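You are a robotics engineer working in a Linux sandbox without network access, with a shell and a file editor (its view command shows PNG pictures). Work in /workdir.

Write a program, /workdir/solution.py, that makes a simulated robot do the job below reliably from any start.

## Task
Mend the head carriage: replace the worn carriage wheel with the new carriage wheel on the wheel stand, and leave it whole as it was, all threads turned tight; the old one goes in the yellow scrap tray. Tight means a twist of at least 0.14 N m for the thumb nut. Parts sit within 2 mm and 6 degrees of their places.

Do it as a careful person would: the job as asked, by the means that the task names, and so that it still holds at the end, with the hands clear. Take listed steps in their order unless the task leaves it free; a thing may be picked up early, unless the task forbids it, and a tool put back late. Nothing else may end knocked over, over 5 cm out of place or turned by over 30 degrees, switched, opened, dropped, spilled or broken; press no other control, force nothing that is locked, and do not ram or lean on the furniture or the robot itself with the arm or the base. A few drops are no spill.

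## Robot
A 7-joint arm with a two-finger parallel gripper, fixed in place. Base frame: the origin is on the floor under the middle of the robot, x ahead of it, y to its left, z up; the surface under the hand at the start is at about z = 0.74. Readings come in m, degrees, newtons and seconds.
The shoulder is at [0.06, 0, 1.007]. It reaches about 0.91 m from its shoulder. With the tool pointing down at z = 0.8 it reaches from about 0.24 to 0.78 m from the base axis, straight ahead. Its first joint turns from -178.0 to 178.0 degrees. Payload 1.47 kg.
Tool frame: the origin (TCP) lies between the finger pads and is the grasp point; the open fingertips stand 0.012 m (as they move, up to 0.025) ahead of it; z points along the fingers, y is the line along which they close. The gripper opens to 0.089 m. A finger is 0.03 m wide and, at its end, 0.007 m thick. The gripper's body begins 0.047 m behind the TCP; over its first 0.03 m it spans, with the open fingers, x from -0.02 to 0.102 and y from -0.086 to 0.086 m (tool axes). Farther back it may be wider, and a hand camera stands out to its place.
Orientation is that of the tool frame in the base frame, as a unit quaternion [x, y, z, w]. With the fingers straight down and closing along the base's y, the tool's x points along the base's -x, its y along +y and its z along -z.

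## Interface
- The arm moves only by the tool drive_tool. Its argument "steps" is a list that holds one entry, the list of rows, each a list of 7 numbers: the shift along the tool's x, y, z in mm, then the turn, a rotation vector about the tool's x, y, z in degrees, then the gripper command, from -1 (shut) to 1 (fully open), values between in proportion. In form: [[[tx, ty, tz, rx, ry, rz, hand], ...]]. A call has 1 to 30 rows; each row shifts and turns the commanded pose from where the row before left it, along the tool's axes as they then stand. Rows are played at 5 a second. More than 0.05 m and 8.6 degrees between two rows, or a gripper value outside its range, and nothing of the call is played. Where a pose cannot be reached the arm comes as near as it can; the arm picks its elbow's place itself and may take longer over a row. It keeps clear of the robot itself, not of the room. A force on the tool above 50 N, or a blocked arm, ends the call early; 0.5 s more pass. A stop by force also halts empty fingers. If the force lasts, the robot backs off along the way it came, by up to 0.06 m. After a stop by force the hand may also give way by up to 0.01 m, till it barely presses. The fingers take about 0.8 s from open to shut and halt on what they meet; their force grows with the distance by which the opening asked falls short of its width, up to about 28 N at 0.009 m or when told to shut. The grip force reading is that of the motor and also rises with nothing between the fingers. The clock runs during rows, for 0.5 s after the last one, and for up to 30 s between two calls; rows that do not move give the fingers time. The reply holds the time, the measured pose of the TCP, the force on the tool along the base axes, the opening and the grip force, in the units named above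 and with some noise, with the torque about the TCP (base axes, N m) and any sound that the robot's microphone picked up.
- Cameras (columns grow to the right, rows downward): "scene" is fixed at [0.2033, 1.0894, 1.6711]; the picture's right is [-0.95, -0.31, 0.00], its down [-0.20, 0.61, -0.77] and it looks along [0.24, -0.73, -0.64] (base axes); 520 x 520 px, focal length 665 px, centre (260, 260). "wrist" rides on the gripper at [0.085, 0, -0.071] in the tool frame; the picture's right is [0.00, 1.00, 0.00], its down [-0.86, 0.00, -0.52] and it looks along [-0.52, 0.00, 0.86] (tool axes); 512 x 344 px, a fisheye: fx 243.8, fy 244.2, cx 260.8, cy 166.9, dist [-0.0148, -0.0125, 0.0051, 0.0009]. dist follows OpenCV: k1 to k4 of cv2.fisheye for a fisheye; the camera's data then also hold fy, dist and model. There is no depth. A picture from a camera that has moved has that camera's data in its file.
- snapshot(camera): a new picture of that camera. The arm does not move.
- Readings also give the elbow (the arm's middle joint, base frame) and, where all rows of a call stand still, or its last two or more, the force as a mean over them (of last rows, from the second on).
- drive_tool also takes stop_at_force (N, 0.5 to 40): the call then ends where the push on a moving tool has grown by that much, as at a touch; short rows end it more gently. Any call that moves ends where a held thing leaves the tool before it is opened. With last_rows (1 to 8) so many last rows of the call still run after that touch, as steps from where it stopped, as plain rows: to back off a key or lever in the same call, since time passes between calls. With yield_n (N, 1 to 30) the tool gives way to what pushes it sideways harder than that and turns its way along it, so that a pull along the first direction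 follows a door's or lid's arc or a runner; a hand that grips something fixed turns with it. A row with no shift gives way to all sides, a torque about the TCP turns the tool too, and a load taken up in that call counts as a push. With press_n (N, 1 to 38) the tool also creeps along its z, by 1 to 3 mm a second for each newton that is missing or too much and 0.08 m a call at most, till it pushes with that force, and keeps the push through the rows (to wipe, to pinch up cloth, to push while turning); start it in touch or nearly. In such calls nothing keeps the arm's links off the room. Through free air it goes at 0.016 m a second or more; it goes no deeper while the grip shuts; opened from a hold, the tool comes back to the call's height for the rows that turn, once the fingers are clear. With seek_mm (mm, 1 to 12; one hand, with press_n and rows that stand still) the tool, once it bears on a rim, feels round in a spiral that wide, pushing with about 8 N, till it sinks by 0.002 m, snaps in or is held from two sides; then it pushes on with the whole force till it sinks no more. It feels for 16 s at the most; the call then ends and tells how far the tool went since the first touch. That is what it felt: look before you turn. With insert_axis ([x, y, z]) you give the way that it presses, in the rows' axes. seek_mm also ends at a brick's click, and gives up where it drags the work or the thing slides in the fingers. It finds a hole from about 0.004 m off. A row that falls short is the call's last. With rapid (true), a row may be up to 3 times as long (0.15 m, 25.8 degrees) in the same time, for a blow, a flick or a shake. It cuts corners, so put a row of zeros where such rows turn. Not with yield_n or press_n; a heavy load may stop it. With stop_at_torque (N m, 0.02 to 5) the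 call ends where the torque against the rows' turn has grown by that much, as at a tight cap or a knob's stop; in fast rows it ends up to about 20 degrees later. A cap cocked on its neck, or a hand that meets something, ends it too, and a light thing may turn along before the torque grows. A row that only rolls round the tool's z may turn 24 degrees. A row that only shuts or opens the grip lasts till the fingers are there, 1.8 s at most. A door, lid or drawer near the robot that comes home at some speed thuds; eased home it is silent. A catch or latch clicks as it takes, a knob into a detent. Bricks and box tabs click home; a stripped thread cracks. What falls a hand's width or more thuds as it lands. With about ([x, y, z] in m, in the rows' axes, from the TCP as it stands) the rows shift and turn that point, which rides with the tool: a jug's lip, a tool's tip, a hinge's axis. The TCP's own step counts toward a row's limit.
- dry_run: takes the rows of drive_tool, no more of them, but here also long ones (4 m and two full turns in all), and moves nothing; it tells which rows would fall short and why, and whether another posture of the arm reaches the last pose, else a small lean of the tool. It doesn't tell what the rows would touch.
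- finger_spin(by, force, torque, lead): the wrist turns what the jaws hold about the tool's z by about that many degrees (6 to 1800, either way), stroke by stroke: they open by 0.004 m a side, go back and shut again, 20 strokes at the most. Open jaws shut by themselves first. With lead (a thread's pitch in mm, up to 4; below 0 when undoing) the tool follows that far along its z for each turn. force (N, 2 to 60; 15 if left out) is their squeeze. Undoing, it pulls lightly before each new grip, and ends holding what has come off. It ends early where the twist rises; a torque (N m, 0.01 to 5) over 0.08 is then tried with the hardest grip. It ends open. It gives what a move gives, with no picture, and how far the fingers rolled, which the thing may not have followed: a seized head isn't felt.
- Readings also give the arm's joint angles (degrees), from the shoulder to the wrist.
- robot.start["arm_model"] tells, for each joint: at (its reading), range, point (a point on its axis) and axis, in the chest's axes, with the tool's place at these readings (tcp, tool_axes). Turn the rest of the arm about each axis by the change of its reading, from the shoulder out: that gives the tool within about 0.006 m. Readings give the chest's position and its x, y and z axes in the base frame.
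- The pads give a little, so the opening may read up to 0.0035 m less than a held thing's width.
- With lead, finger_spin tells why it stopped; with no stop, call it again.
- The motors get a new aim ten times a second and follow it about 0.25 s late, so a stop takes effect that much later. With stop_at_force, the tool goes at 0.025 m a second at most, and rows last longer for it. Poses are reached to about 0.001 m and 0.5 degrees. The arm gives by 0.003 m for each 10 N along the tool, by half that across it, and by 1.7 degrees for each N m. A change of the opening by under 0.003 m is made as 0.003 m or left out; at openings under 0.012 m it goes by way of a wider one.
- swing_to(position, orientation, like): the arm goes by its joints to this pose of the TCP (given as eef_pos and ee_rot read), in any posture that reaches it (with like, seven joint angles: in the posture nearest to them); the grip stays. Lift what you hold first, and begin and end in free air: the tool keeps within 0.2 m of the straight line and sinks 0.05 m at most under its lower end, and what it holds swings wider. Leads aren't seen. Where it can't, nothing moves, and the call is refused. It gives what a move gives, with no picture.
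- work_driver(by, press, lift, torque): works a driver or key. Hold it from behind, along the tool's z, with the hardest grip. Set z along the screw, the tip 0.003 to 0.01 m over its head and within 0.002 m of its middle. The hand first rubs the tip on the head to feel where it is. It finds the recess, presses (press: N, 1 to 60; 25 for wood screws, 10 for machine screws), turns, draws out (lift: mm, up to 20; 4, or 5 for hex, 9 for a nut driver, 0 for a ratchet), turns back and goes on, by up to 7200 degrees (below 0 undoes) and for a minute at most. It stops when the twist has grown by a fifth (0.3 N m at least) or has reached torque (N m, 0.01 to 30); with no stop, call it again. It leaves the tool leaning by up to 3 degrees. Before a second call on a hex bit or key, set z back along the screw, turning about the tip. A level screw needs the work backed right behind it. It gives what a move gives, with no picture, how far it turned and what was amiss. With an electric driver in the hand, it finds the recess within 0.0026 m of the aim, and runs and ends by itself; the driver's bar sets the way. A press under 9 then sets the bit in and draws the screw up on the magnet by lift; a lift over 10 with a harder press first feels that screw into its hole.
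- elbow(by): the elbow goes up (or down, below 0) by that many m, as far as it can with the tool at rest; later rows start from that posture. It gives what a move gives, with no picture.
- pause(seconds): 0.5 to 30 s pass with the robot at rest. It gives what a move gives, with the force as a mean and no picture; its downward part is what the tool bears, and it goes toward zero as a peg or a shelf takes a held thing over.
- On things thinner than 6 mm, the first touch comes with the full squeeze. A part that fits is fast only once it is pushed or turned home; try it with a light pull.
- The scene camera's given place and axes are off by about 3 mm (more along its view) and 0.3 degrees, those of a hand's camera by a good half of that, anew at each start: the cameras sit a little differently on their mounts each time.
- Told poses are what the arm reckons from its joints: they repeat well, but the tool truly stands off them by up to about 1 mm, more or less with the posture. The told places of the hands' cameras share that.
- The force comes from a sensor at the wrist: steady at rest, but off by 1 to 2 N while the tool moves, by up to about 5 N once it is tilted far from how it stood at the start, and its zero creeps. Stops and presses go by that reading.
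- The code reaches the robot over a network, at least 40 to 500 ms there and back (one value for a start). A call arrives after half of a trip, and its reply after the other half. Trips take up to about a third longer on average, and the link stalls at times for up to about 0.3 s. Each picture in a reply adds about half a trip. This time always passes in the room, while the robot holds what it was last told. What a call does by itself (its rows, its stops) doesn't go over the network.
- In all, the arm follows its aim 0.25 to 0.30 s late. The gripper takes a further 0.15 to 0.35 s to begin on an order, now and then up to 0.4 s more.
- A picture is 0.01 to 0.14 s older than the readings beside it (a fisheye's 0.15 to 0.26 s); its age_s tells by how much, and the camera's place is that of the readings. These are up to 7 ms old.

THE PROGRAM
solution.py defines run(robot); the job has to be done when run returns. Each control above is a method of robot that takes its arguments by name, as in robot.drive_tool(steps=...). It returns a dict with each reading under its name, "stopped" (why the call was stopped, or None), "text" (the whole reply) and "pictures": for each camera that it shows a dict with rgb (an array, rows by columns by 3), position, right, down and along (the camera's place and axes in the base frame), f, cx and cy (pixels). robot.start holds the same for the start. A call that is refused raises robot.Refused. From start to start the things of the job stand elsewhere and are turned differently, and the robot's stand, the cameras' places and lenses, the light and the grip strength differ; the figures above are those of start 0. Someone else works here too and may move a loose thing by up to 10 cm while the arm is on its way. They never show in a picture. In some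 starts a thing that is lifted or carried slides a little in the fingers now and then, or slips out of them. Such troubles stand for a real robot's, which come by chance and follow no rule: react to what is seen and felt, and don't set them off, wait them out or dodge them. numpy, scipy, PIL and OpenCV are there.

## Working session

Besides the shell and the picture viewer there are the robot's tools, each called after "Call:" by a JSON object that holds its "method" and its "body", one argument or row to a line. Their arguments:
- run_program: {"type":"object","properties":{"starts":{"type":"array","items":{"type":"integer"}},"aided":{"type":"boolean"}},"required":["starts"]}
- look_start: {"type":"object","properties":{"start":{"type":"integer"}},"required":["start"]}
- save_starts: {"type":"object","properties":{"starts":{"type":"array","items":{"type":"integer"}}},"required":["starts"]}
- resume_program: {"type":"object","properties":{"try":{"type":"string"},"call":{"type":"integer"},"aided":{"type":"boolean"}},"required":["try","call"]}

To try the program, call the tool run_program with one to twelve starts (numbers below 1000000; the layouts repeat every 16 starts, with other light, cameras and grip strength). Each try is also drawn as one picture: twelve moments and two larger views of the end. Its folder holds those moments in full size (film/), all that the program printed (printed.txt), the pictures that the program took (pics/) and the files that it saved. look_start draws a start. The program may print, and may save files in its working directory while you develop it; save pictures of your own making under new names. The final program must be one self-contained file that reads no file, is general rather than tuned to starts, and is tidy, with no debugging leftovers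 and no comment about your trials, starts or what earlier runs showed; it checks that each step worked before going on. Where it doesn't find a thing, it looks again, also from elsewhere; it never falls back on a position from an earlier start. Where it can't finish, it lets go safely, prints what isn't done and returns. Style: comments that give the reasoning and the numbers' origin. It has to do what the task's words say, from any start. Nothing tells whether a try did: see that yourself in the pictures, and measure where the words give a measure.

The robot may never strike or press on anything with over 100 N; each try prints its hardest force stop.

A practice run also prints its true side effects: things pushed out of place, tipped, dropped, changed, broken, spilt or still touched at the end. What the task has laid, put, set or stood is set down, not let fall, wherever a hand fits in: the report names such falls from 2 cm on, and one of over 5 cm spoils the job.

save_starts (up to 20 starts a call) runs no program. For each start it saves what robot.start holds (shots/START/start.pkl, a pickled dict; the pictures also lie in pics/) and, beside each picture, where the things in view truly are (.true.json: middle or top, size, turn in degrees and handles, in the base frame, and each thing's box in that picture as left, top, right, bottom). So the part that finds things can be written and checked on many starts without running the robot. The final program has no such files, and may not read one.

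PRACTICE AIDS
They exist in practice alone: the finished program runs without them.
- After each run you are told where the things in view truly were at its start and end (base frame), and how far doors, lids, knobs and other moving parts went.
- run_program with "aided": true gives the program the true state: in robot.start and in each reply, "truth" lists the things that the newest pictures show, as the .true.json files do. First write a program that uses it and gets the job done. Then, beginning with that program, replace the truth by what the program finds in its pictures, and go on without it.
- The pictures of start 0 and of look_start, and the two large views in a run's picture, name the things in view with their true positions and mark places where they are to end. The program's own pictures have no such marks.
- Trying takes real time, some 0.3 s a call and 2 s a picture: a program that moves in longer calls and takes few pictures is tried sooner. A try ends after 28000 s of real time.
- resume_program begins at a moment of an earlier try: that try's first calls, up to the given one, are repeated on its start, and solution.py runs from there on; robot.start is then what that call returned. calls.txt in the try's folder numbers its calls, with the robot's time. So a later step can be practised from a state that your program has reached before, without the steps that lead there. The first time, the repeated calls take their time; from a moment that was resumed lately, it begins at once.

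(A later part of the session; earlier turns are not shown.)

```bash
cd /workdir; cat dev/src/a_models.py dev/src/b_vision.py
```

```text
"""Replace the worn wheel of the head carriage.

The three thumb nuts are unscrewed and the front plate is lifted off; the worn wheel goes into the
scrap tray and the new one onto its stud; plate and nuts go back and the nuts are tightened.
Every step looks at its part with the wrist camera, acts, and looks again until the part is seen
where it belongs, so a part that was moved or has slipped is simply found and fetched anew.

Lengths are in metres and angles in degrees. The hand's attitude is (yaw, pitch, roll): at zero
the fingers point down and the camera is on the side away from the robot; positive pitch lowers
the camera. Sizes of the parts and the fingers were measured in rectified camera pictures.
"""
from dataclasses import dataclass, field, replace
from functools import partial
from itertools import chain, islice

import cv2
import numpy as np
from scipy import ndimage
from scipy.optimize import least_squares, minimize
from scipy.spatial.transform import Rotation

UP = np.array([0.0, 0.0, 1.0])


class Mishap(Exception):
    """A step went wrong in a way that is worth another attempt."""


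class GiveUp(Exception):
    """The job cannot be finished."""


# ---------------------------------------------------------------------------------- geometry

def rotation(yaw=0.0, pitch=0.0, roll=0.0):
    return Rotation.from_euler("ZYX", [yaw, pitch, roll], degrees=True).as_matrix()


def angles_of(axes):
    return Rotation.from_matrix(axes).as_euler("ZYX", degrees=True)


def wrap(angle):
    return (angle + 180.0) % 360.0 - 180.0


def heading(vector):
    return np.degrees(np.arctan2(vector[1], vector[0]))


def apart(a, b):
    """Horizontal distance."""
    return np.linalg.norm(np.asarray(a)[..., :2] - np.asarray(b)[..., :2], axis=-1)


def at_height(point, z):
    return np.array([point[0], point[1], z])


@dataclass
class Pose:
    position: np.ndarray
    axes: np.ndarray = field(default_factory=partial(np.eye, 3))

    def apply(self, points):
        return np.asarray(points) @ self.axes.T + self.position

    def __matmul__(self, other):
        return Pose(self.apply(other.position), self.axes @ other.axes)

    def inverse(self):
        return Pose(-self.position @ self.axes, self.axes.T)

    def shifted(self, shift):
        return Pose(self.position + shift, self.axes)

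    def at_height(self, z):
        return Pose(at_height(self.position, z), self.axes)

    def towards(self, other, share):
        """The pose on the way to another; the yaw never passes 180, where the wrist has its stops."""
        first, last = angles_of(self.axes), angles_of(other.axes)
        return Pose(self.position + share * (other.position - self.position),
                    rotation(*(first + share * (last - first))))

    def way_to(self, other, step, turn):
        """Poses up to the other one that lie at most `step` and `turn` apart."""
        count = max(np.linalg.norm(other.position - self.position) / step,
                    abs(angles_of(other.axes) - angles_of(self.axes)).sum() / turn)
        return [self.towards(other, share) for share in np.linspace(0, 1, int(count) + 2)[1:]]

    @property
    def z(self):
        return self.position[2]

    @property
    def yaw(self):
        return heading(self.axes[:, 0])

    @property
    def tilt(self):
        return np.degrees(np.arccos(np.clip(self.axes[2, 2], -1.0, 1.0)))


def prism(corners, radius, low, high):
    """Points up to 4 mm apart on both rims of a prism whose outline rounds the given corners."""
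    turn = np.linspace(0.0, 2 * np.pi, 24, endpoint=False)
    circle = radius * np.column_stack([np.cos(turn), np.sin(turn)])
    hull = cv2.convexHull(np.float32([corner + circle for corner in corners]).reshape(-1, 2))[:, 0]
    rim = np.vstack([np.linspace(a, b, 1 + int(apart(a, b) / 0.004), endpoint=False)
                     for a, b in zip(hull, np.roll(hull, -1, axis=0))])
    return np.vstack([np.column_stack([rim, np.full(len(rim), z)]) for z in (low, high)])


def cylinder(radius, low, high):
    return prism([(0.0, 0.0)], radius, low, high)


def box(half_x, half_y, low, high):
    return prism([(x, y) for x in (-half_x, half_x) for y in (-half_y, half_y)], 1e-4, low, high)


def level_grid(centre, counts, step, yaw=0.0):
    """Points of a horizontal grid that reaches `counts` steps to either side of the centre."""
    x, y = np.meshgrid(*(np.arange(-n, n + 1) * step for n in counts), indexing="ij")
    return Pose(centre, rotation(yaw)).apply(np.stack([x, y, np.zeros_like(x)], axis=-1))


# ------------------------------------------------------------------------------------- parts

MARK_STEP = 0.0004  # grid of the rectified pictures in which marks are matched: under one pixel


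def ring_pattern(radii_mm, shades, centres=((0.0, 0.0),)):
    """Picture of rings round the centres with the given shade at each radius; NaN at other radii."""
    count = round((radii_mm[-1] / 1000 + np.max(centres)) / MARK_STEP)
    grid = level_grid(np.zeros(3), (count, count), MARK_STEP)
    radius = np.min([apart(grid, centre) for centre in centres], axis=0) * 1000
    return np.float32(np.interp(radius, radii_mm, shades, left=np.nan, right=np.nan))


@dataclass(eq=False)
class Kind:
    """A kind of part, in a frame whose origin is the grasp point and whose z is up in use."""
    colour: str
    solids: list                # convex solids as (points, 1 if they show the colour, else 0)
    width: float = 0.0          # between the pads
    mark: np.ndarray = None     # pattern on the top face that pins down the position
    mark_z: float = 0.0

    def __post_init__(self):
        self.points = np.vstack([points for points, _ in self.solids])
        self.bottom = self.points[:, 2].min()
        self.radius = apart(self.points, (0.0, 0.0)).max()


# The studs in the frame of the front plate: the rear pair, then the one at the apex.
STUDS = np.array([[0.023, -0.028, 0.0], [0.023, 0.028, 0.0], [-0.038, 0.0, 0.0]])
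BORE = cylinder(0.0026, 0.0, 0.0)

# The marks: the nut's dark bore, the bearing's two bright races, the two screws on the block.
NUT = Kind("gold", [(cylinder(0.0055, -0.0093, -0.0047), 1), (cylinder(0.0123, -0.0047, 0.0047), 1)],
           0.024, ring_pattern([0, 2.0, 3.2, 5.5], [0.3, 0, 1, 1]), 0.0047)
UPTURNED = Pose((NUT.mark_z + NUT.bottom) * UP, rotation(0, 180))  # a nut with its collar for a top
WHEEL = Kind("", [(cylinder(0.012, -0.005, 0.005), 1)], 0.024,
             ring_pattern([2.4, 3.7, 5.2, 5.9, 7.4, 8.6, 9.6], [0.3, 0.9, 0.1, 0.1, 1, 0.35, 0.15]), 0.005)
# A worn tyre looks dark or light by the way the light falls, so its mark leaves the tyre out.
WORN_WHEEL = replace(WHEEL, mark=ring_pattern([2.4, 3.7, 5.2, 5.9, 7.4, 8.4], [0.3, 0.9, 0, 0, 1, 0.6]))
WHEELS = (WHEEL, WORN_WHEEL)
PLATE = Kind("red", [(STUDS - 0.0195 * UP, 1),                       # its spacers
                     (prism(STUDS[:, :2], 0.012, -0.013, -0.010), 1),
                     (box(0.011, 0.009, -0.010, 0.007), 0)],         # the black block on it
             0.018, ring_pattern([0, 2.0, 3.4, 6.0], [1, 1, 0, 0], [(-0.006, 0), (0.006, 0)]), 0.008)
TRAY = Kind("yellow", [(prism([(x, y) for x in (-0.044, 0.044) for y in (-0.054, 0.054)],
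                              0.006, 0.0, 0.025), 1)])
STAND = Kind("green", [(box(0.025, 0.025, 0.0, 0.004), 1)])

# Heights over the table of the parts' grasp points when they are in place, and of the studs' tips.
NUT_SEAT, WHEEL_SEAT, PLATE_SEAT, STUD_TIP = 0.0428, 0.019, 0.0435, 0.039
WHEEL_ON_STAND, TRAY_FLOOR = 0.017, 0.004

# What stays of the carriage, over the table under the plate's origin: base, back plate and studs.
CARRIAGE = [box(0.049, 0.048, 0.0, 0.004) - [0.0085, 0.0, 0.0], prism(STUDS[:, :2], 0.012, 0.0, 0.012),
            *(stud + cylinder(0.003, 0.0, STUD_TIP) for stud in STUDS)]
CARRIAGE_RADIUS = 0.075  # with its fixing tabs


@dataclass(eq=False)
class Part:
    name: str
    kind: Kind
    pose: Pose                  # as last seen, or where it was last let go of
    seat: Pose = None           # its place on the carriage
    seated: bool = True         # known to be on its stud, from where nobody can have moved it
    level: bool = True          # lies flat on something of known height
    lost: bool = False          # has left the fingers and has not been seen since
    blocked_yaws: list = field(default_factory=list)  # at which the fingers could not get round it


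# ------------------------------------------------------------------------------------ vision

# Hue range (degrees) and least saturation of each colour, once the table is made neutral grey.
# Brass has a hue of 39 and the tray of 48; saturations are half of what the surfaces show.
COLOURS = {"gold": (24, 43.5, 0.37), "yellow": (44, 62, 0.4), "red": (-15, 15, 0.5),
           "green": (110, 160, 0.28)}
MARK_MATCH = 0.45    # a mark in plain view correlates by 0.7 to 0.95, other things by up to 0.44
OUTLINE_MATCH = 0.6  # a part in plain view fills its outline by 0.8 to 0.98
FLAT = 30            # a flat nut's outline fits tilts of up to 24; resting on collar and disc it has 38
WORN_SHADE = 0.45    # against the table, a sound black tyre has 0.13 to 0.37, a worn grey one over 0.52


class View:
    """A picture of the wrist camera together with the camera's model."""

    def __init__(self, picture, mount, fingers_open):
        raw = np.float32(picture["rgb"])
        self.focal = np.array([picture["f"], picture["fy"]])
        self.centre = np.array([picture["cx"], picture["cy"]])
        self.distortion = np.asarray(picture["dist"])
        u, _, vt = np.linalg.svd(np.column_stack([picture[k] for k in ("right", "down", "along")]))
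        self.told = Pose(np.asarray(picture["position"], float), u @ vt)
        self.remount(mount)
        self.maps = {}
        # The fingers fill the picture from 25 rows under its centre, but for the gap between open
        # ones; the lens leaves the corners black.
        rows, columns = np.indices(raw.shape[:2]) - self.centre[::-1, None, None]
        gap = fingers_open & (abs(columns) < 70) & (rows < 120)
        self.seen = np.float32(((rows < 25) | gap) & (np.hypot(rows, columns) < 245))
        # Exposure and colour cast vary. Most greyish pixels show the table, which is scaled to grey 1.
        greyish = (self.seen > 0) & (raw.min(axis=2) > 0.6 * raw.max(axis=2)) & (raw.mean(axis=2) > 60)
        self.rgb = raw / np.median(raw[greyish], axis=0)
        self.grey = self.rgb.mean(axis=2)
        self.colourless = cv2.blur(np.ptp(self.rgb, axis=2), (15, 15)) < 0.23
        self.dazzled = (raw[..., 0] > 240) | (self.rgb[..., 0] > 1.25)

    def remount(self, mount):
        """Correct the told camera pose by a shift and a rotation vector in the camera's frame."""
        self.pose = self.told @ Pose(mount[:3], Rotation.from_rotvec(mount[3:]).as_matrix())

    def project(self, points):
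        local = (np.asarray(points) - self.pose.position) @ self.pose.axes
        radius = np.hypot(local[..., 0], local[..., 1]) + 1e-12
        angle = np.arctan2(radius, local[..., 2])
        bent = angle * np.polyval([*self.distortion[::-1], 1.0], angle * angle)
        return local[..., :2] * (bent / radius)[..., None] * self.focal + self.centre

    def sample(self, image, points):
        pixels = np.float32(self.project(points))
        return cv2.remap(image, pixels[..., 0], pixels[..., 1], cv2.INTER_LINEAR)

    def ignore(self, part):
        """Blank out a known part, so that it is not taken for a like one."""
        outline = self.project(part.pose.apply(1.1 * part.kind.points))
        cv2.fillConvexPoly(self.seen, cv2.convexHull(np.int32(outline.round())), 0)
        self.maps.clear()

    def evidence(self, colour):
        """Per pixel: 1 where the colour shows, -1 where another does, 0 where there is no telling."""
        if colour not in self.maps:
            hue, saturation, value = cv2.split(
                cv2.cvtColor(cv2.GaussianBlur(self.rgb, (0, 0), 0.8), cv2.COLOR_RGB2HSV))
            low, high, least = COLOURS[colour]
            shows = ((hue - low) % 360 < high - low) & (saturation > least) & (value > 0.15)
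            result = np.float32(np.where(shows, 1, -1))
            # Glare clips the red channel first, which turns brass a paler yellow than the tray, then white.
            glare = self.dazzled & (self.rgb[..., 1] > 0.7 * value) & (saturation < 0.64)
            if colour == "gold":
                result[glare] = saturation[glare] > 0.2
                surround = cv2.morphologyEx(value, cv2.MORPH_CLOSE, np.ones((13, 13), np.uint8))
                result[value < 0.55 * surround] = -1  # the bore
            elif colour == "red":
                # Nuts may hide the plate's corners, with their bores and blurred rims as well.
                nuts = ndimage.binary_fill_holes(self.evidence("gold") > 0)
                result[ndimage.binary_dilation(nuts | glare, iterations=2)] = 0
            self.maps[colour] = result * self.seen
        return self.maps[colour]

    def overlap(self, kind, pose):
        """Evidence summed over the pixels that the part would colour, and their number."""
        solids = list(kind.solids)
        if kind is NUT:
            facing = (self.pose.position - pose.position) @ pose.axes[:, 2] > 0
            solids.append((BORE + UP * (NUT.mark_z if facing else NUT.bottom), 0))
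        outlines = [self.project(pose.apply(points)) for points, _ in solids]
        size = np.array(self.grey.shape[::-1])
        low = np.clip(np.vstack(outlines).min(axis=0), 0, size - 1).astype(int)
        high = np.clip(np.vstack(outlines).max(axis=0) + 2, low + 1, size).astype(int)
        # Drawn at three times the resolution, so that the sum changes smoothly with the pose.
        canvas = np.zeros(3 * (high - low)[::-1], np.uint8)
        for outline, (_, shows) in zip(outlines, solids):
            corners = np.int32(((outline - low) * 3 + 1) * 16)
            cv2.fillConvexPoly(canvas, cv2.convexHull(corners), 255 * shows, shift=4)
        cover = cv2.resize(canvas, tuple(high - low), interpolation=cv2.INTER_AREA) / np.float32(255)
        found = self.evidence(kind.colour)[low[1]:high[1], low[0]:high[0]]
        return float((cover * found).sum()), float((cover * abs(found)).sum())

    def blob_scores(self, kind, places):
        """On a level grid: how much more of the part's colour shows within its size than round it."""
        size = kind.radius / apart(places[0, 0], places[0, 1])
        shows = np.maximum(self.sample(self.evidence(kind.colour), places), 0)
        return cv2.GaussianBlur(shows, (0, 0), 0.4 * size) - cv2.GaussianBlur(shows, (0, 0), 1.2 * size)

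    def mark_scores(self, kind, pose, reach):
        """Correlation with the part's mark for level shifts of up to `reach`, and the shifted places."""
        margin = len(kind.mark) // 2
        grid = level_grid(pose.position, [round(reach / MARK_STEP) + margin] * 2, MARK_STEP, pose.yaw)
        patch = self.sample(self.grey, grid + kind.mark_z * UP)
        # A faint checker keeps blank patches from correlating by chance.
        patch += 0.015 * (np.indices(patch.shape).sum(axis=0) % 2 * 2 - 1)
        counts = np.isfinite(kind.mark)
        if kind in WHEELS:  # a stud may stand out of it, and hide a strip that points away from the camera
            away = heading(pose.position - self.pose.position)
            offsets = level_grid(np.zeros(3), [margin] * 2, MARK_STEP, pose.yaw - away)
            counts &= (offsets[..., 0] < 0) | (abs(offsets[..., 1]) > 0.004)
        scores = cv2.matchTemplate(patch, np.nan_to_num(kind.mark), cv2.TM_CCOEFF_NORMED,
                                   mask=np.uint8(counts))
        return scores, grid[margin:-margin, margin:-margin]

    def seen_mark_scores(self, kind, pose, reach):
        """The same, with nothing counted that belongs to the fingers or to an ignored part."""
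        scores, places = self.mark_scores(kind, pose, reach)
        # Wheels have no colour, unlike the tray's corners and the carriage's tabs, which resemble their mark.
        possible = self.seen * self.colourless if kind in WHEELS else self.seen
        return scores * self.sample(possible, places + kind.mark_z * UP), places

    def find_mark(self, kind, pose, reach=0.006):
        """Where the level part lies, near the given pose and at its height; None if it does not."""
        scores, places = self.mark_scores(kind, pose, reach)
        peak = places[np.unravel_index(scores.argmax(), scores.shape)]
        if scores.max() < MARK_MATCH or apart(peak, pose.position) > reach - MARK_STEP:
            return None
        weights = np.maximum(scores - 0.85 * scores.max(), 0) * (apart(places, peak) < 0.002)
        return np.tensordot(weights, places, 2) / weights.sum()

    def candidates(self, kind, centre, reach):
        """Places round `centre`, and at its height, where the picture may show such a part; best first."""
        if kind in WHEELS:
            (scores, places), least = self.seen_mark_scores(kind, Pose(centre), reach), MARK_MATCH
        else:
            places = level_grid(centre, [round(reach / 0.002)] * 2, 0.002)
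            scores, least = self.blob_scores(kind, places), 0.2  # a whole part scores about 0.6
        found = []
        while scores.max() > least and len(found) < 6:
            found.append(places[np.unravel_index(scores.argmax(), scores.shape)])
            scores[apart(places, found[-1]) < 1.6 * kind.radius] = least
        return found

    def uprightness(self, nut):
        """Positive if a flat nut is the right way up: upturned, its disc lies lower under the bore."""
        found = self.find_mark(NUT, nut)
        if found is None:
            return 0.0
        return self.overlap(NUT, Pose(found))[0] - self.overlap(NUT, Pose(found) @ UPTURNED)[0]

    def tyre_shade(self, position):
        return float(np.median(self.sample(self.grey, [position + cylinder(0.010, 0.004, 0.004)])))

    def bare_table(self, places):
        """Which places of a grid on the table show nothing but its even grey top."""
        smooth = cv2.GaussianBlur(self.rgb, (0, 0), 1.2) + 0.02
        colourful = smooth.min(axis=2) < 0.85 * smooth.max(axis=2)
        edges = cv2.morphologyEx(np.log(smooth.mean(axis=2)), cv2.MORPH_GRADIENT, np.ones((3, 3))) > 0.07
        plain = self.sample(self.seen * ~(colourful | edges), places) > 0.9
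        # Walls, floor and paper are plain as well, but edges part them from the table.
        plain = cv2.erode(np.uint8(plain), np.ones((3, 3)))
        _, labels = cv2.connectedComponents(plain, connectivity=4)
        middle = labels[apart(places, places.mean(axis=(0, 1))) < 0.15]
        return labels == np.bincount(middle, minlength=2)[1:].argmax() + 1


def fit_outline(views, kind, start, table, free, rounds):
    """Pose whose outline best covers the part's colour, with the evidence for it and its match.

    `free` indexes what may change among x, y, z and the turns about these axes.
    """
    def varied(base, values):
        change = np.zeros(6)
        change[free] = values
        turn = Rotation.from_rotvec(change[3:] / kind.radius).as_matrix()
        return Pose(base.position + change[:3], turn @ base.axes)

    def cost(values):
        trial = varied(pose, values)
        sunk = max(table - 0.001 - trial.apply(kind.points)[:, 2].min(), 0.0)
        return 30 * sunk - sum(view.overlap(kind, trial)[0] for view in views) / area

    pose = start
    area = sum(view.overlap(kind, start)[1] for view in views) + 1.0
    for size in 0.3 * kind.radius * 0.4 ** np.arange(rounds):
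        simplex = np.vstack([np.zeros(len(free)), size * np.eye(len(free))])
        pose = varied(pose, minimize(cost, simplex[0], method="Nelder-Mead", options={
            "initial_simplex": simplex, "xatol": size / 25, "fatol": 1.0}).x)
    found, expected = np.sum([view.overlap(kind, pose) for view in views], axis=0)
    return pose, found, found / max(expected, 0.5 * area)


def best_outline(views, kind, starts, table, free, least=OUTLINE_MATCH):
    """The best fit that the starting poses lead to, or None if even that is a poor match."""
    rough = sorted((fit_outline(views, kind, start, table, free, 1) for start in starts),
                   key=lambda fit: -fit[1])
    pose, _, match = max((fit_outline(views, kind, fit[0], table, free, 3) for fit in rough[:3]),
                         key=lambda fit: fit[1])
    return pose if match > least else None


def likely_turns(views, kind, position):
    """Three well different level poses that suit the pictures: the plate is nearly equilateral."""
    poses = [Pose(position, rotation(yaw)) for yaw in range(-180, 180, 10)]
    chosen = []
    for pose in sorted(poses, key=lambda pose: -sum(view.overlap(kind, pose)[0] for view in views)):
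        if all(abs(wrap(pose.yaw - other.yaw)) > 75 for other in chosen):
            chosen.append(pose)
    return chosen[:3]


def fit_level(views, kind, position, table, least=OUTLINE_MATCH):
    """Pose of a part that stands level at the height of `position`; one view will do."""
    return best_outline(views, kind, likely_turns(views, kind, position), table, [0, 1, 5], least)


def fit_mark(views, kind, place, reach, heights):
    """Pose of a level part from where its mark coincides in several views, or None."""
    best, found = MARK_MATCH, None
    for z in heights:
        matches = [view.seen_mark_scores(kind, Pose(at_height(place, z)), reach) for view in views]
        # Something may hide the mark from one side, so the poorest view counts less.
        scores = np.average(np.sort([scores for scores, _ in matches], axis=0), axis=0,
                            weights=[0.3] + [1.0] * (len(views) - 1))
        if scores.max() > best:
            best = scores.max()
            found = Pose(matches[0][1][np.unravel_index(scores.argmax(), scores.shape)])
    return found


def fit_part(views, kind, place, table):
    """Pose of the part near `place`, however it lies, from several views; None if there is none."""
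    if kind in WHEELS:  # they always fall flat, as their tread is a narrow ridge
        return fit_mark(views, kind, place, 0.02, table + np.arange(0.003, 0.046, 0.001))
    # Where the views agree on the colour gives a first position, whatever the part lies on.
    cloud = np.stack([level_grid(at_height(place, table + z), (24, 24), kind.radius / 8)
                      for z in np.arange(0.005, 0.055, 0.005)])
    agreed = np.sum([[view.blob_scores(kind, layer) for layer in cloud] for view in views], axis=0)
    if agreed.max() < 0.25 * len(views):  # no more than the corner of something larger would give
        return None
    middle = cloud[np.unravel_index(agreed.argmax(), agreed.shape)]
    if kind is PLATE:
        return best_outline(views, PLATE, likely_turns(views, PLATE, middle + 0.01 * UP), table, range(6))
    attitudes = [(0, 0), (0, 180)] + [(yaw, 75) for yaw in range(0, 360, 60)]
    pose = best_outline(views, NUT, [Pose(middle, rotation(*a)) for a in attitudes], table, range(6))
    if pose is None or FLAT < pose.tilt < 180 - FLAT:
        return pose
    flat = fit_mark(views, NUT, pose.position, 0.006, pose.z + np.arange(-0.008, 0.012, 0.001))
    if flat is None or sum(view.uprightness(flat) for view in views) >= 0:
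        return flat
    return flat @ UPTURNED


def fit_mount(views, plate):
    """Error of the camera's mounting and the plate's exact pose, from the nuts' bores in several views.

    Turning the hand moves the camera's error round with it, which tells it from the plate's.
    """
    nuts = STUDS + (NUT_SEAT - PLATE_SEAT) * UP
    sightings = []
    for view in views:
        for nut in nuts:
            found = view.find_mark(NUT, Pose(plate.apply(nut)), 0.008)
            if found is not None:
                sightings.append((view, nut + NUT.mark_z * UP, view.project(found + NUT.mark_z * UP)))

    def moved(values):
        return Pose(plate.position + [*values[6:8], 0.0], rotation(plate.yaw + values[8]))

    def misfit(values):
        for view in views:
            view.remount(values[:6])
        pixels = [view.project(moved(values).apply(bore)) - pixel for view, bore, pixel in sightings]
        # Scaled by what is to be expected: half a pixel, and the mount's stated 2 mm and 0.2 degrees.
        return np.concatenate([np.ravel(pixels) / 0.5, values[:3] / 0.002, values[3:6] / np.radians(0.2)])

    if len(sightings) <= 2 * len(views):
        raise Mishap("the thumb nuts are not in sight")
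    result = least_squares(misfit, np.zeros(9), loss="soft_l1", x_scale=[0.002] * 8 + [1.0])
    if np.median(abs(result.fun)) > 2:
        raise Mishap("the views of the carriage do not agree")
    return result.x[:6], moved(result.x)
```

```bash
cd /workdir; cat dev/src/c_arm.py dev/src/d_bench.py dev/log.py
```

```text
# --------------------------------------------------------------------------------------- arm

SHOULDER = np.array([0.06, 0.0, 1.007])
EASY_REACH = (0.32, 0.68)  # from the shoulder, where the hand can point down at any yaw
WIDE_OPEN, SHUT = 0.0887, 0.0
FINGERTIP = 0.0032  # by which the fingertips reach past the grasp point when they are 30 mm apart
# The hand's frame has z up and its origin, the grasp point, 21 mm ahead of the TCP: the parts are low.
TOOL_IN_HAND = Pose(0.021 * UP, np.diag([1.0, -1.0, -1.0]))
YAW_LIMIT = 150     # against the arm's own bearing; the last joint's stops lie a little beyond


def bearing(point):
    return heading(point - SHOULDER)


def row_pose(row):
    return Pose(np.array(row[:3]) / 1000, Rotation.from_rotvec(row[3:6], degrees=True).as_matrix())


def hand_points(opening):
    """The undersides of pads, finger ribs, knuckles, body and wrist in the hand's frame."""
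    def patch(xs, ys, z):
        return [(x, side * y, z) for x in xs for y in ys for side in (-1, 1)]

    inner = opening / 2
    return np.array(patch(np.linspace(-0.015, 0.015, 11), inner + np.array([0.0, 0.0035, 0.007]), -FINGERTIP)
                    + patch(np.linspace(-0.015, 0.015, 7), inner + np.array([0.010, 0.014]), 0.006)
                    + patch(np.linspace(-0.015, 0.015, 4), inner + np.array([0.025, 0.04]), 0.035)
                    + patch(np.linspace(-0.02, 0.11, 8), np.linspace(0.01, 0.086, 5), 0.068)
                    + sum((patch([-0.045], [0.01, 0.04], z) for z in np.arange(0.1, 0.25, 0.02)), []))


class Arm:
    """Moves the hand, and keeps track of where it was sent and of whether it still holds its part."""

    def __init__(self, robot):
        self.robot = robot
        self.opening = WIDE_OPEN
        self.holding = False
        self.note(robot.start)
        self.aim = self.hand

    def note(self, reply):
        self.reading = reply
        tool = Pose(np.array(reply["eef_pos"]), Rotation.from_quat(reply["ee_rot"]).as_matrix())
        self.hand = tool @ TOOL_IN_HAND.inverse()

    @property
    def empty(self):
        """Whether the fingers have met: no part is under 14 mm thick."""
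        return self.reading["width"] < 0.010

    def row(self, sink=0.0, turn=0.0, opening=None):
        """A row that goes down the tool's axis and turns clockwise about it."""
        opening = self.opening if opening is None else opening
        return [0.0, 0.0, round(sink * 1000, 1), 0.0, 0.0, float(turn), 2 * opening / WIDE_OPEN - 1]

    def rows_through(self, goals, step, turn=8.0):
        rows, tool = [], self.aim @ TOOL_IN_HAND
        for start, goal in zip([self.aim, *goals], goals):
            for pose in start.way_to(goal, step, turn):
                # The robot takes shifts to 0.1 mm; rounding here lets the next row make up for it.
                change = tool.inverse() @ pose @ TOOL_IN_HAND
                rows.append(np.round(change.position * 1000, 1).tolist()
                            + Rotation.from_matrix(change.axes).as_rotvec(degrees=True).round(2).tolist()
                            + self.row()[6:])
                tool = tool @ row_pose(rows[-1])
        return rows

    def play(self, rows, **options):
        """Play the rows; False if they were cut short."""
        for first in range(0, len(rows), 30):
            batch = rows[first:first + 30]
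            self.note(self.robot.drive_tool(steps=[batch], **options))
            tool = self.aim @ TOOL_IN_HAND
            for row in batch:
                tool = tool @ row_pose(row)
            self.aim = tool @ TOOL_IN_HAND.inverse()
            short = self.reading["stopped"] or np.linalg.norm(self.aim.position - self.hand.position) > 0.008
            if short or "press_n" in options:
                self.aim = self.hand
            if self.holding and (self.empty or "left the tool" in str(self.reading["stopped"])):
                self.holding = False
                raise Mishap("the part slipped out of the fingers")
            if short:
                return False
        return True

    def move(self, *goals, step=0.04):
        """Go through free air. The row at rest lets the pictures, which lag, catch up."""
        if not self.play(self.rows_through(goals, step) + [self.row()]):
            raise Mishap("the arm did not get to where it was sent")
        # Half of the difference is friction in the joints, the other half is worth making up for.
        self.aim = self.aim.towards(self.hand, 0.5)

    def settle(self, goal):
        """Get as near to the pose as the joints' friction allows."""
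        for _ in range(3):
            self.move(goal)
            error = goal.inverse() @ self.hand
            if np.linalg.norm(error.position) < 0.0004 and abs(error.yaw) < 0.3:
                return
            self.aim = self.hand

    def feel(self, goal, step, force):
        """Go towards the pose until something pushes back; True if it did."""
        return not self.play(self.rows_through([goal], step), stop_at_force=force)

    def fingers(self, opening):
        self.opening = opening
        self.holding = self.holding and opening == SHUT
        self.play([self.row()])

    def reaches(self, *goals):
        if any(abs(wrap(goal.yaw - bearing(goal.position))) > YAW_LIMIT or abs(goal.yaw) > 170
               for goal in goals):
            return False
        return "would fall short" not in self.robot.dry_run(steps=[self.rows_through(goals, 0.3, 45)])

    def swing(self, goal):
        """Go by the joints into a plain posture: elbow up, forearm in the arm's plane."""
        tool = goal @ TOOL_IN_HAND
        self.note(self.robot.swing_to(position=tool.position.tolist(),
                                      orientation=Rotation.from_matrix(tool.axes).as_quat().tolist(),
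                                      like=[float(bearing(goal.position)), 10, 0, 110, 0, 60, 0]))
        self.aim = self.hand

    @property
    def twisted(self):
        return max(abs(self.reading["joint angles"][joint]) for joint in (2, 4)) > 35


# ------------------------------------------------------------------------------------- bench

class Bench:
    """What is known of the table and the things on it, as maps round the carriage."""
    CELL, CELLS = 0.002, 220

    def __init__(self, table):
        self.table = table
        self.carriage = None        # the pose of the front plate when it is in place
        self.tray = None
        self.parts = []
        self.places = self.room = self.surveyed = None

    def chart(self, view):
        self.places = level_grid(at_height(self.carriage.position, self.table), [self.CELLS] * 2, self.CELL)
        bare = view.bare_table(self.places)
        self.room = ndimage.distance_transform_edt(bare) * self.CELL
        # The table with the small things that stand on it; beyond may be something tall like the leaflet.
        grown = ndimage.distance_transform_edt(~bare) * self.CELL < 0.04
        self.surveyed = ndimage.distance_transform_edt(ndimage.binary_fill_holes(grown)) * self.CELL > 0.04
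        self.tray = self.find_tray(view, self.carriage.position, 0.45) or self.tray

    def find_tray(self, view, near, reach):
        for place in view.candidates(TRAY, at_height(near, self.table + 0.012), reach):
            pose = fit_level([view], TRAY, at_height(place, self.table), self.table)
            if pose is not None:
                return pose
        return None

    def cells(self, points):
        """Index into the maps."""
        index = np.round((np.asarray(points)[..., :2] - self.places[0, 0, :2]) / self.CELL).astype(int)
        return tuple(np.moveaxis(np.clip(index, 0, 2 * self.CELLS), -1, 0))

    def heights(self, without):
        """Maps of the top of everything but one part: as it is, and widened by 4 mm."""
        solids = [self.carriage.at_height(self.table).apply(points) for points in CARRIAGE]
        solids += [part.pose.apply(points) for part in self.parts if part is not without and not part.lost
                   for points, _ in part.kind.solids]
        tops = np.full(self.room.shape, self.table, np.float32)
        for points in sorted(solids, key=lambda points: points[:, 2].max()):
            outline = cv2.convexHull(np.int32(np.column_stack(self.cells(points)[::-1])))
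            cv2.fillConvexPoly(tops, outline, float(points[:, 2].max()))
        if self.tray is not None:
            rim = self.tray.apply(TRAY.points)
            np.maximum.at(tops, self.cells(rim), rim[:, 2])
        return tops, cv2.dilate(tops, cv2.getStructuringElement(cv2.MORPH_ELLIPSE, (5, 5)))

    def crowding(self, heights, hand, opening):
        """A cost for the hand's pose: 0 if clear, about 1 if close to something, far more if in it."""
        points = hand.apply(hand_points(opening))
        cells = self.cells(points)
        inside, close = (np.clip((tops[cells] - points[:, 2]) / 0.002, 0, 1).sum() for tops in heights)
        return inside + 0.15 * close + 0.03 * (~self.surveyed[cells]).sum()

    def clear_height(self, heights, start, goal, points):
        """Height at which the hand, with these points riding on it, passes 5 mm over everything."""
        lift = []
        for pose in start.at_height(0.0).way_to(goal.at_height(0.0), 0.004, 4.0):
            passing = pose.apply(points)
            # Loose things may have been moved into the way; the tallest of them has 27 mm.
            tops = np.maximum(heights[1][self.cells(passing)], self.table + 0.028)
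            lift.append((tops - passing[:, 2]).max())
        return max(lift) + 0.005

    def free_spots(self, radius, near, without=None):
        """Places on the bare table with that much room round them, nearest first."""
        reach = apart(self.places, SHOULDER)
        free = (self.room > radius) & (reach > EASY_REACH[0]) & (reach < EASY_REACH[1])
        for part in self.parts:
            if part is not without and not part.lost:
                free &= apart(self.places, part.pose.position) > radius + part.kind.radius
        scores = np.where(free, -apart(self.places, near), -np.inf)
        spots = []
        while np.isfinite(scores.max()) and len(spots) < 12:
            spots.append(self.places[np.unravel_index(scores.argmax(), scores.shape)])
            scores[apart(self.places, spots[-1]) < 0.04] = -np.inf
        return spots

    def occupy(self, place):
        self.room = np.minimum(self.room, apart(self.places, place))

    def safe_to_visit(self, place):
        """Over the known table, or at least not behind the carriage."""
        return (self.surveyed[self.cells(place)]
                or 0.25 < apart(place, SHOULDER) < apart(self.carriage.position, SHOULDER))

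    def in_tray(self, position):
        x, y, z = self.tray.inverse().apply(position)
        return abs(x) < 0.044 and abs(y) < 0.054 and z < 0.02




# ================= development logging (not part of the program)
import pickle, time, traceback, builtins
np.set_printoptions(precision=4, suppress=True, linewidth=200)
_f=None
def L(*a):
    global _f
    if _f is None: _f=open('log.txt','w')
    _f.write(' '.join(str(x) for x in a)+'\n'); _f.flush()
def print(*a):
    L('##',*a); builtins.print(*a)
def ps(p): return None if p is None else '%s %s'%(p.position,np.round(angles_of(p.axes),1))
class Proxy:
    def __init__(s,r): s.r=r; s.start=r.start; s.Refused=r.Refused; s.n=0; s.calls=0; s.last=r.start; s.job=None; s.truth=None
    def __getattr__(s,name):
        def call(**kw):
            rep=getattr(s.r,name)(**kw); s.calls+=1
            if 'truth' in rep: s.truth=rep['truth']
            if name=='dry_run':
                if 'would fall short' in rep: L('      dry',rep['would fall short'][:90])
            elif name=='snapshot':
                s.n+=1; j=s.job
                pickle.dump({'pictures':rep['pictures'],'truth':rep.get('truth'),'state':{k:v for k,v in s.last.items() if k not in('pictures','truth')},'mount':j.mount},open('s%03d.pkl'%s.n,'wb'))
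                L('      snap',s.n,'call',s.calls)
            else:
                s.last=rep
                h=Pose(np.array(rep['eef_pos']),Rotation.from_quat(rep['ee_rot']).as_matrix())@TOOL_IN_HAND.inverse()
                o={k:v for k,v in kw.items() if k not in('steps','position','orientation','like')}
                L('      %s%s'%(name[:5],len(kw['steps'][0]) if 'steps' in kw else ''),'c%d'%s.calls,'t%.0f'%rep['time'],ps(h),'F',rep['force'],'Tz',rep['wrist_torque'][2],'w',rep['width'],'j',[round(rep['joint angles'][i]) for i in(2,4,6)],o or '',(rep['stopped'] or '')[:70])
            return rep
        return call
def _trace(cls,name,post=None):
    f=getattr(cls,name)
    def g(self,*a,**k):
        L('>',name,*[x.name if isinstance(x,Part) else ps(x) if isinstance(x,Pose) else x for x in a]); t=time.process_time()
        r=f(self,*a,**k)
        if post or r is not None: L('<',name,ps(r) if isinstance(r,Pose) else r if not post else post(self,r,*a),'cpu %.1f'%(time.process_time()-t))
        return r
    setattr(cls,name,g)
def _tr(self,part):
    nm={'worn wheel':'worn carriage wheel','new wheel':'carriage wheel'}.get(part.name,part.name)
    ts=[t for t in self.robot.truth or [] if t['name']==nm]
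    if not ts: return ''
    t=min(ts,key=lambda t:apart(t['centre'],part.pose.position)); return 'TRUE %s yaw %s tilt %s'%(t['centre'],t['yaw'],t['tilt'])
_trace(Hands,'locate',lambda s,r,p:'%s level %s %s'%(ps(p.pose),p.level,_tr(s,p)))
_trace(Hands,'choose_grasp',lambda s,r,p:'%s %s'%(ps(r[0]),r[1]))
_trace(Hands,'chart_table',lambda s,r:'tray %s'%ps(s.bench.tray))
_trace(Job,'find_carriage',lambda s,r:'%s table %.4f mount %s'%(ps(s.bench.carriage),s.bench.table,s.mount*1000))
_trace(Job,'reach_for_nut',lambda s,r,p:'seat %s'%ps(p.seat))
for n in 'pick_up seen_grip carry_over set_down park free_hand'.split(): _trace(Hands,n)
for n in 'sight_carriage find_wheels comes_off unscrew start_thread nut_is_down screw_down tighten take_off_nut take_off_plate scrap_old_wheel aim_at put_on put_on_nut withdraw'.split(): _trace(Job,n)
_init=Job.__init__
def _i(self,robot): robot.job=self; _init(self,robot)
Job.__init__=_i
_run=run
def run(robot):
    p=Proxy(robot)
    try: _run(p)
    except Exception: L(traceback.format_exc()); builtins.print('CRASH',traceback.format_exc()[-400:])
    L('END t',p.last['time'],'calls',p.calls,'snaps',p.n)
```

```bash
cd /workdir; cat dev/src/e_hands.py
```

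```text
# -------------------------------------------------------------------------- finding and handling

FINGER_ROOM = 0.010           # by which the fingers open wider than a part
PITCH_RANGE = (-60.0, 17.0)   # beyond it the wrist or the camera meets the table


def grasp_options(part):
    """Ways to grip a part, as (cost, the part's pose, the hand's pose); cost 0 for a straight grip."""
    pose, options = part.pose, []
    if part.kind is PLATE:
        # Across the block. Closing pads straighten a roll, so half of it is enough for the hand.
        for turn in (0, 180):
            yaw, pitch, roll = angles_of(pose.axes @ rotation(turn))
            for lean, share in ((0, 1.0), (0, 0.5), (-20, 1.0)):
                options.append((turn / 60 + abs(lean) / 10 + 1 - share,
                                rotation(yaw, pitch, share * roll) @ rotation(turn),
                                rotation(yaw, min(pitch + lean, PITCH_RANGE[1]), share * roll)))
    elif FLAT < pose.tilt < 180 - FLAT:
        # A nut on its side is best taken with its top to the camera, from where the hand can tip it up.
        top = heading(pose.axes[:, 2])
        options = [(cost, rotation(top, pose.tilt), rotation(top + turn, lean)) for cost, turn, lean in (
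            (0.5, 0, PITCH_RANGE[1] * (pose.tilt > 60)), (1, 0, 0), (2, 180, 0), (4, 90, 0), (4, -90, 0))]
    else:
        # Round parts. A lean adds reach, and for an upturned nut it adds to the way it can be tipped.
        upturned = pose.tilt > 90
        leans = ((0.5, PITCH_RANGE[1]), (2, 0)) if upturned else ((0, 0), (2, -20))
        options = [(cost, rotation(yaw, 180 * upturned), rotation(yaw, lean))
                   for cost, lean in leans for yaw in range(-170, 171, 10)]
    # The pads are wider than the parts, so close to something else they have to grip off centre.
    return [(cost + 2.1 * abs(side), Pose(pose.position, own),
             Pose(pose.position + side * 0.007 * axes[:, 0], axes))
            for cost, own, axes in options for side in (0, -1, 1)]


class Hands:
    """Finds, picks up, carries and sets down the parts."""

    def __init__(self, robot):
        self.robot = robot
        self.arm = Arm(robot)
        self.bench = Bench(0.74)    # the table's stated height, until it has been touched
        self.mount = np.zeros(6)
        self.overview = None
        self.held = None
        self.grip = None            # the held part's pose in the hand

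    # ---- looking

    def view(self):
        picture = self.robot.snapshot(camera="wrist")["pictures"]["wrist"]
        return View(picture, self.mount, self.arm.opening == WIDE_OPEN)

    def travel(self, goal, opening):
        """Take the empty hand to the pose, passing 20 mm over the carriage's highest point."""
        arm, safe = self.arm, self.bench.table + 0.075
        if arm.aim.z < safe - 0.002:
            arm.move(arm.aim.at_height(safe), step=0.02)
        arm.opening = opening
        arm.move(*([goal.at_height(safe)] if goal.z < safe else []), goal)

    def chart_table(self):
        """Look straight down from 0.39 m, which shows the table from 0.2 m before the carriage on."""
        centre = self.bench.carriage.position
        axes = rotation(bearing(centre), -25)
        pose = Pose(at_height(centre - 0.15 * rotation(bearing(centre))[:, 0], self.bench.table + 0.27), axes)
        self.travel(pose, WIDE_OPEN)
        if self.arm.twisted:
            self.arm.swing(pose)
            self.arm.move(pose)
        self.overview = self.view()
        self.bench.chart(self.overview)

    def viewpoints(self, place):
        """Up to three poses over the place, turned so that the camera sees it from well different sides."""
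        heights, options, chosen = self.bench.heights(None), [], []
        over = SHOULDER + np.clip(apart(place, SHOULDER), *EASY_REACH) * rotation(bearing(place))[:, 0]
        for turn in range(-120, 121, 20):
            pose = Pose(at_height(over, self.bench.table + 0.09), rotation(bearing(place) + turn))
            options.append((self.bench.crowding(heights, pose, 0.03) + abs(turn) / 100, pose))
        for _, pose in sorted(options, key=lambda option: option[0]):
            if all(abs(pose.yaw - other.yaw) > 75 for other in chosen) and self.arm.reaches(pose):
                chosen.append(pose)
                yield pose
                if len(chosen) == 3:
                    return

    def view_from(self, pose, part=None):
        self.travel(pose, WIDE_OPEN)
        view = self.view()
        if part is not None:
            self.ignore_others(view, part)
        return view

    def ignore_others(self, view, part):
        for other in self.bench.parts:
            if other is not part and other.kind.colour == part.kind.colour and not other.lost:
                view.ignore(other)

    def places_to_search(self, part):
        """Where the part was last; where the overview hints at it; then all round, as far as it may roll."""
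        last = part.pose.position
        yield last
        self.chart_table()
        self.ignore_others(self.overview, part)
        hint = STAND if part.kind is WHEEL else part.kind
        hints = self.overview.candidates(hint, at_height(last, self.bench.table + 0.008), 0.2)
        ring = level_grid(last, (2, 2), 0.1).reshape(-1, 3)
        for place in hints + sorted(ring, key=lambda place: apart(place, last))[1:21]:
            if self.bench.safe_to_visit(place):
                yield place

    def sightings(self, part):
        """Places at which a single picture seems to show the part."""
        found = []
        for centre in self.places_to_search(part):
            for viewpoint in islice(self.viewpoints(centre), 1):
                view = self.view_from(viewpoint, part)
                places = [place for z in (0.008, 0.02) for place in
                          view.candidates(part.kind, at_height(centre, self.bench.table + z), 0.12)]
                for place in sorted(places, key=lambda place: apart(place, part.pose.position)):
                    if self.bench.safe_to_visit(place) and all(apart(place, old) > 0.015 for old in found):
                        found.append(place)
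                        yield place

    def locate(self, part):
        """Find the part, and with it how it lies. It may be moved during a search, so there are two."""
        if self.arm.twisted:
            self.chart_table()
        for place in chain(self.sightings(part), self.sightings(part)):
            views = [self.view_from(pose, part) for pose in self.viewpoints(place)]
            pose = fit_part(views, part.kind, place, self.bench.table) if len(views) > 1 else None
            if pose is not None and (part.kind not in WHEELS or (part.kind is WORN_WHEEL) == (
                    np.median([view.tyre_shade(pose.position) for view in views]) > WORN_SHADE)):
                self.record(part, pose)
                return
        raise GiveUp(f"the {part.name} is nowhere to be seen")

    def record(self, part, pose):
        """Take over a measured pose; a part that lies flat on something known gets that exact height."""
        table, rests = self.bench.table, []
        if apart(pose.position, part.seat.position) < 0.003:
            rests = [part.seat.z]
        elif apart(pose.position, self.bench.carriage.position) > CARRIAGE_RADIUS:
            rests = [table - part.kind.bottom] + [table + WHEEL_ON_STAND] * (part.kind is WHEEL)
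        # The pictures give the height to about 4 mm and the tilt to about 5 degrees.
        rests = [z for z in rests if abs(z - pose.z) < 0.0055 and pose.tilt < 8]
        part.pose = Pose(at_height(pose.position, rests[0]), rotation(pose.yaw)) if rests else pose
        part.level, part.lost = bool(rests), False

    # ---- gripping

    def cheapest_in_reach(self, options, what):
        """Of options that begin with a cost and a hand pose, the best that the arm can come down to."""
        for option in sorted(options, key=lambda option: option[0]):
            if self.arm.reaches(option[1].shifted(0.05 * UP), option[1]):
                return option
        raise GiveUp(f"{what} is out of reach")

    def choose_grasp(self, part):
        """The least crowded grasp in reach; also whether it holds the part straight and in its middle."""
        heights, ranked = self.bench.heights(part), []
        for cost, own, hand in grasp_options(part):
            lowest = hand.apply(hand_points(part.kind.width))[:, 2].min()
            hand = hand.shifted(max(self.bench.table + 0.001 - lowest, 0.0) * UP)
            blocked = sum(abs(wrap(2 * (hand.yaw - yaw))) < 70 for yaw in part.blocked_yaws)
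            turned = abs(wrap(hand.yaw - bearing(hand.position)))
            crowding = self.bench.crowding(heights, hand, part.kind.width + FINGER_ROOM)
            ranked.append((cost + crowding + 5 * blocked + turned / 200, hand, own, cost))
        _, hand, part.pose, cost = self.cheapest_in_reach(ranked, f"the {part.name}")
        return hand, cost == 0 and part.level

    def reach_for(self, part, hand, opening):
        """Put the open fingers round the part, after a last look from 30 mm off."""
        arm = self.arm
        self.travel(hand.shifted(0.03 * hand.axes[:, 2]), opening)
        if part.level and not (part.kind in WHEELS and part.seated):  # a stud may hide a wheel's mark
            found = self.view().find_mark(part.kind, part.pose)
            if found is None:
                part.seated = False
                raise Mishap(f"the {part.name} is no longer where it was")
            hand = hand.shifted(found - part.pose.position)
            part.pose = Pose(found, part.pose.axes)
        arm.settle(hand.shifted(0.02 * hand.axes[:, 2]))
        if arm.feel(hand, 0.002, 5):
            if np.linalg.norm(arm.hand.position - hand.position) > 0.004:
                part.blocked_yaws.append(hand.yaw)
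                raise Mishap(f"the fingers met something beside the {part.name}")
            arm.move(arm.hand.shifted(0.0012 * UP))  # closing fingers must not scrape

    def close_on(self, part):
        arm = self.arm
        arm.fingers(SHUT)
        if arm.empty:
            part.seated = False
            raise Mishap(f"the fingers missed the {part.name}")
        self.held, arm.holding = part, True
        part.seated, part.blocked_yaws = False, []
        grip = arm.hand.inverse() @ part.pose
        self.grip = Pose(grip.position * [1, 0, 1], grip.axes)  # the pads centre it between them

    def seen_grip(self):
        """The held part's pose in the hand as the camera sees it, taking its height to be unchanged."""
        found = self.view().find_mark(self.held.kind, self.arm.hand @ self.grip)
        return None if found is None else Pose(self.arm.hand.inverse().apply(found), self.grip.axes)

    def pick_up(self, part):
        """Grip the part; True if it is held so straight, and is so well seen, that it can be fitted."""
        hand, straight = self.choose_grasp(part)
        self.reach_for(part, hand, part.kind.width + FINGER_ROOM)
        self.close_on(part)
        if not straight or abs(self.arm.reading["width"] - part.kind.width) > 0.003:
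            return False
        self.grip = Pose(self.grip.position)
        seen = self.seen_grip()
        self.grip = seen or self.grip
        return seen is not None

    # ---- carrying

    def carry_over(self, hand):
        """Lift the held part straight up, no higher than the way needs, and take it to above the pose."""
        arm, part = self.arm, self.held
        outline = self.grip.apply(part.kind.points * [1, 1, 0] + part.kind.bottom * UP)
        points = np.vstack([outline, self.grip.apply(part.kind.points), hand_points(part.kind.width)])
        z = max(self.bench.clear_height(self.bench.heights(part), arm.aim, hand, points), hand.z + 0.006)
        if arm.aim.z < z and arm.feel(arm.aim.at_height(z), 0.003, 12):
            raise Mishap(f"the {part.name} is stuck")
        arm.move(hand.at_height(max(z, arm.aim.z)), step=0.02)

    def let_go(self):
        part, self.held = self.held, None
        part.pose = self.arm.hand @ self.grip
        self.arm.fingers(part.kind.width + FINGER_ROOM)

    def set_down(self, hand):
        """Lower the held part until it rests, which it should with the hand at about this pose."""
        arm = self.arm
        # Fast while well clear, then at 5 mm a second, so that the stop comes within about a millimetre.
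        if arm.feel(hand.shifted(0.008 * UP), 0.004, 4):
            self.bench.occupy(hand.position)
            raise Mishap("something stands in the way")
        if not arm.feel(hand.shifted(-0.012 * UP), 0.001, 3):
            raise Mishap("there is nothing to set the part down on")
        self.let_go()

    def resting_pose(self, spot, axes, floor):
        """The hand's pose at which the held part, or else a finger, touches the floor at the spot."""
        points = np.vstack([self.grip.apply(self.held.kind.points), hand_points(self.held.kind.width)])
        return Pose(at_height(spot - axes @ self.grip.position, floor - (points @ axes.T)[:, 2].min()), axes)

    def park(self):
        """Set the held part down on a free spot close by, as upright as the hand can turn it."""
        bench, part, options = self.bench, self.held, []
        heights = bench.heights(part)
        # The pitch that undoes the part's tilt; a nut that is tipped to within 40 degrees falls upright.
        x, y, z = top = self.grip.axes[:, 2]
        tilt = 180 if z < -0.85 else 0 if abs(y) > 0.7 else np.degrees(np.arctan2(x, z))
        pitch = np.clip(-tilt, *PITCH_RANGE)
        front = top if abs(z) < 0.8 else self.grip.axes[:, 0]
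        here = self.arm.hand
        room = part.kind.radius + (0.02 if part.kind is PLATE else 0.03)  # for the fingers as well
        for spot in bench.free_spots(room, here.position, part):
            for yaw in range(-135, 136, 15):
                hand = self.resting_pose(spot, rotation(bearing(spot) + yaw, pitch), bench.table)
                if pitch < -30:  # best turned sideways, or the wrist folds against the forearm
                    awkward = abs(abs(yaw) - 90) / 30 + abs(hand.yaw - here.yaw) / 200
                else:            # the part should end turned so that it is easy to take again
                    awkward = abs(wrap(heading(hand.axes @ front) - bench.carriage.yaw)) / 200
                options.append((bench.crowding(heights, hand, part.kind.width + FINGER_ROOM) + awkward
                                + 20 * apart(spot, here.position), hand))
        _, hand = self.cheapest_in_reach(options, f"a place for the {part.name}")
        self.carry_over(hand)
        self.set_down(hand)

    def free_hand(self):
        """After a mishap: put down what is still held, or note where it was lost."""
        for _ in range(4):
            if self.held is None or not self.arm.holding:
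                break
            try:
                self.park()
            except Mishap as mishap:
                print(f"Putting it down: {mishap}.")
        if self.held is not None:
            self.held.lost = True
            self.let_go()
        elif self.arm.opening == SHUT:
            self.arm.fingers(NUT.width + FINGER_ROOM)
```

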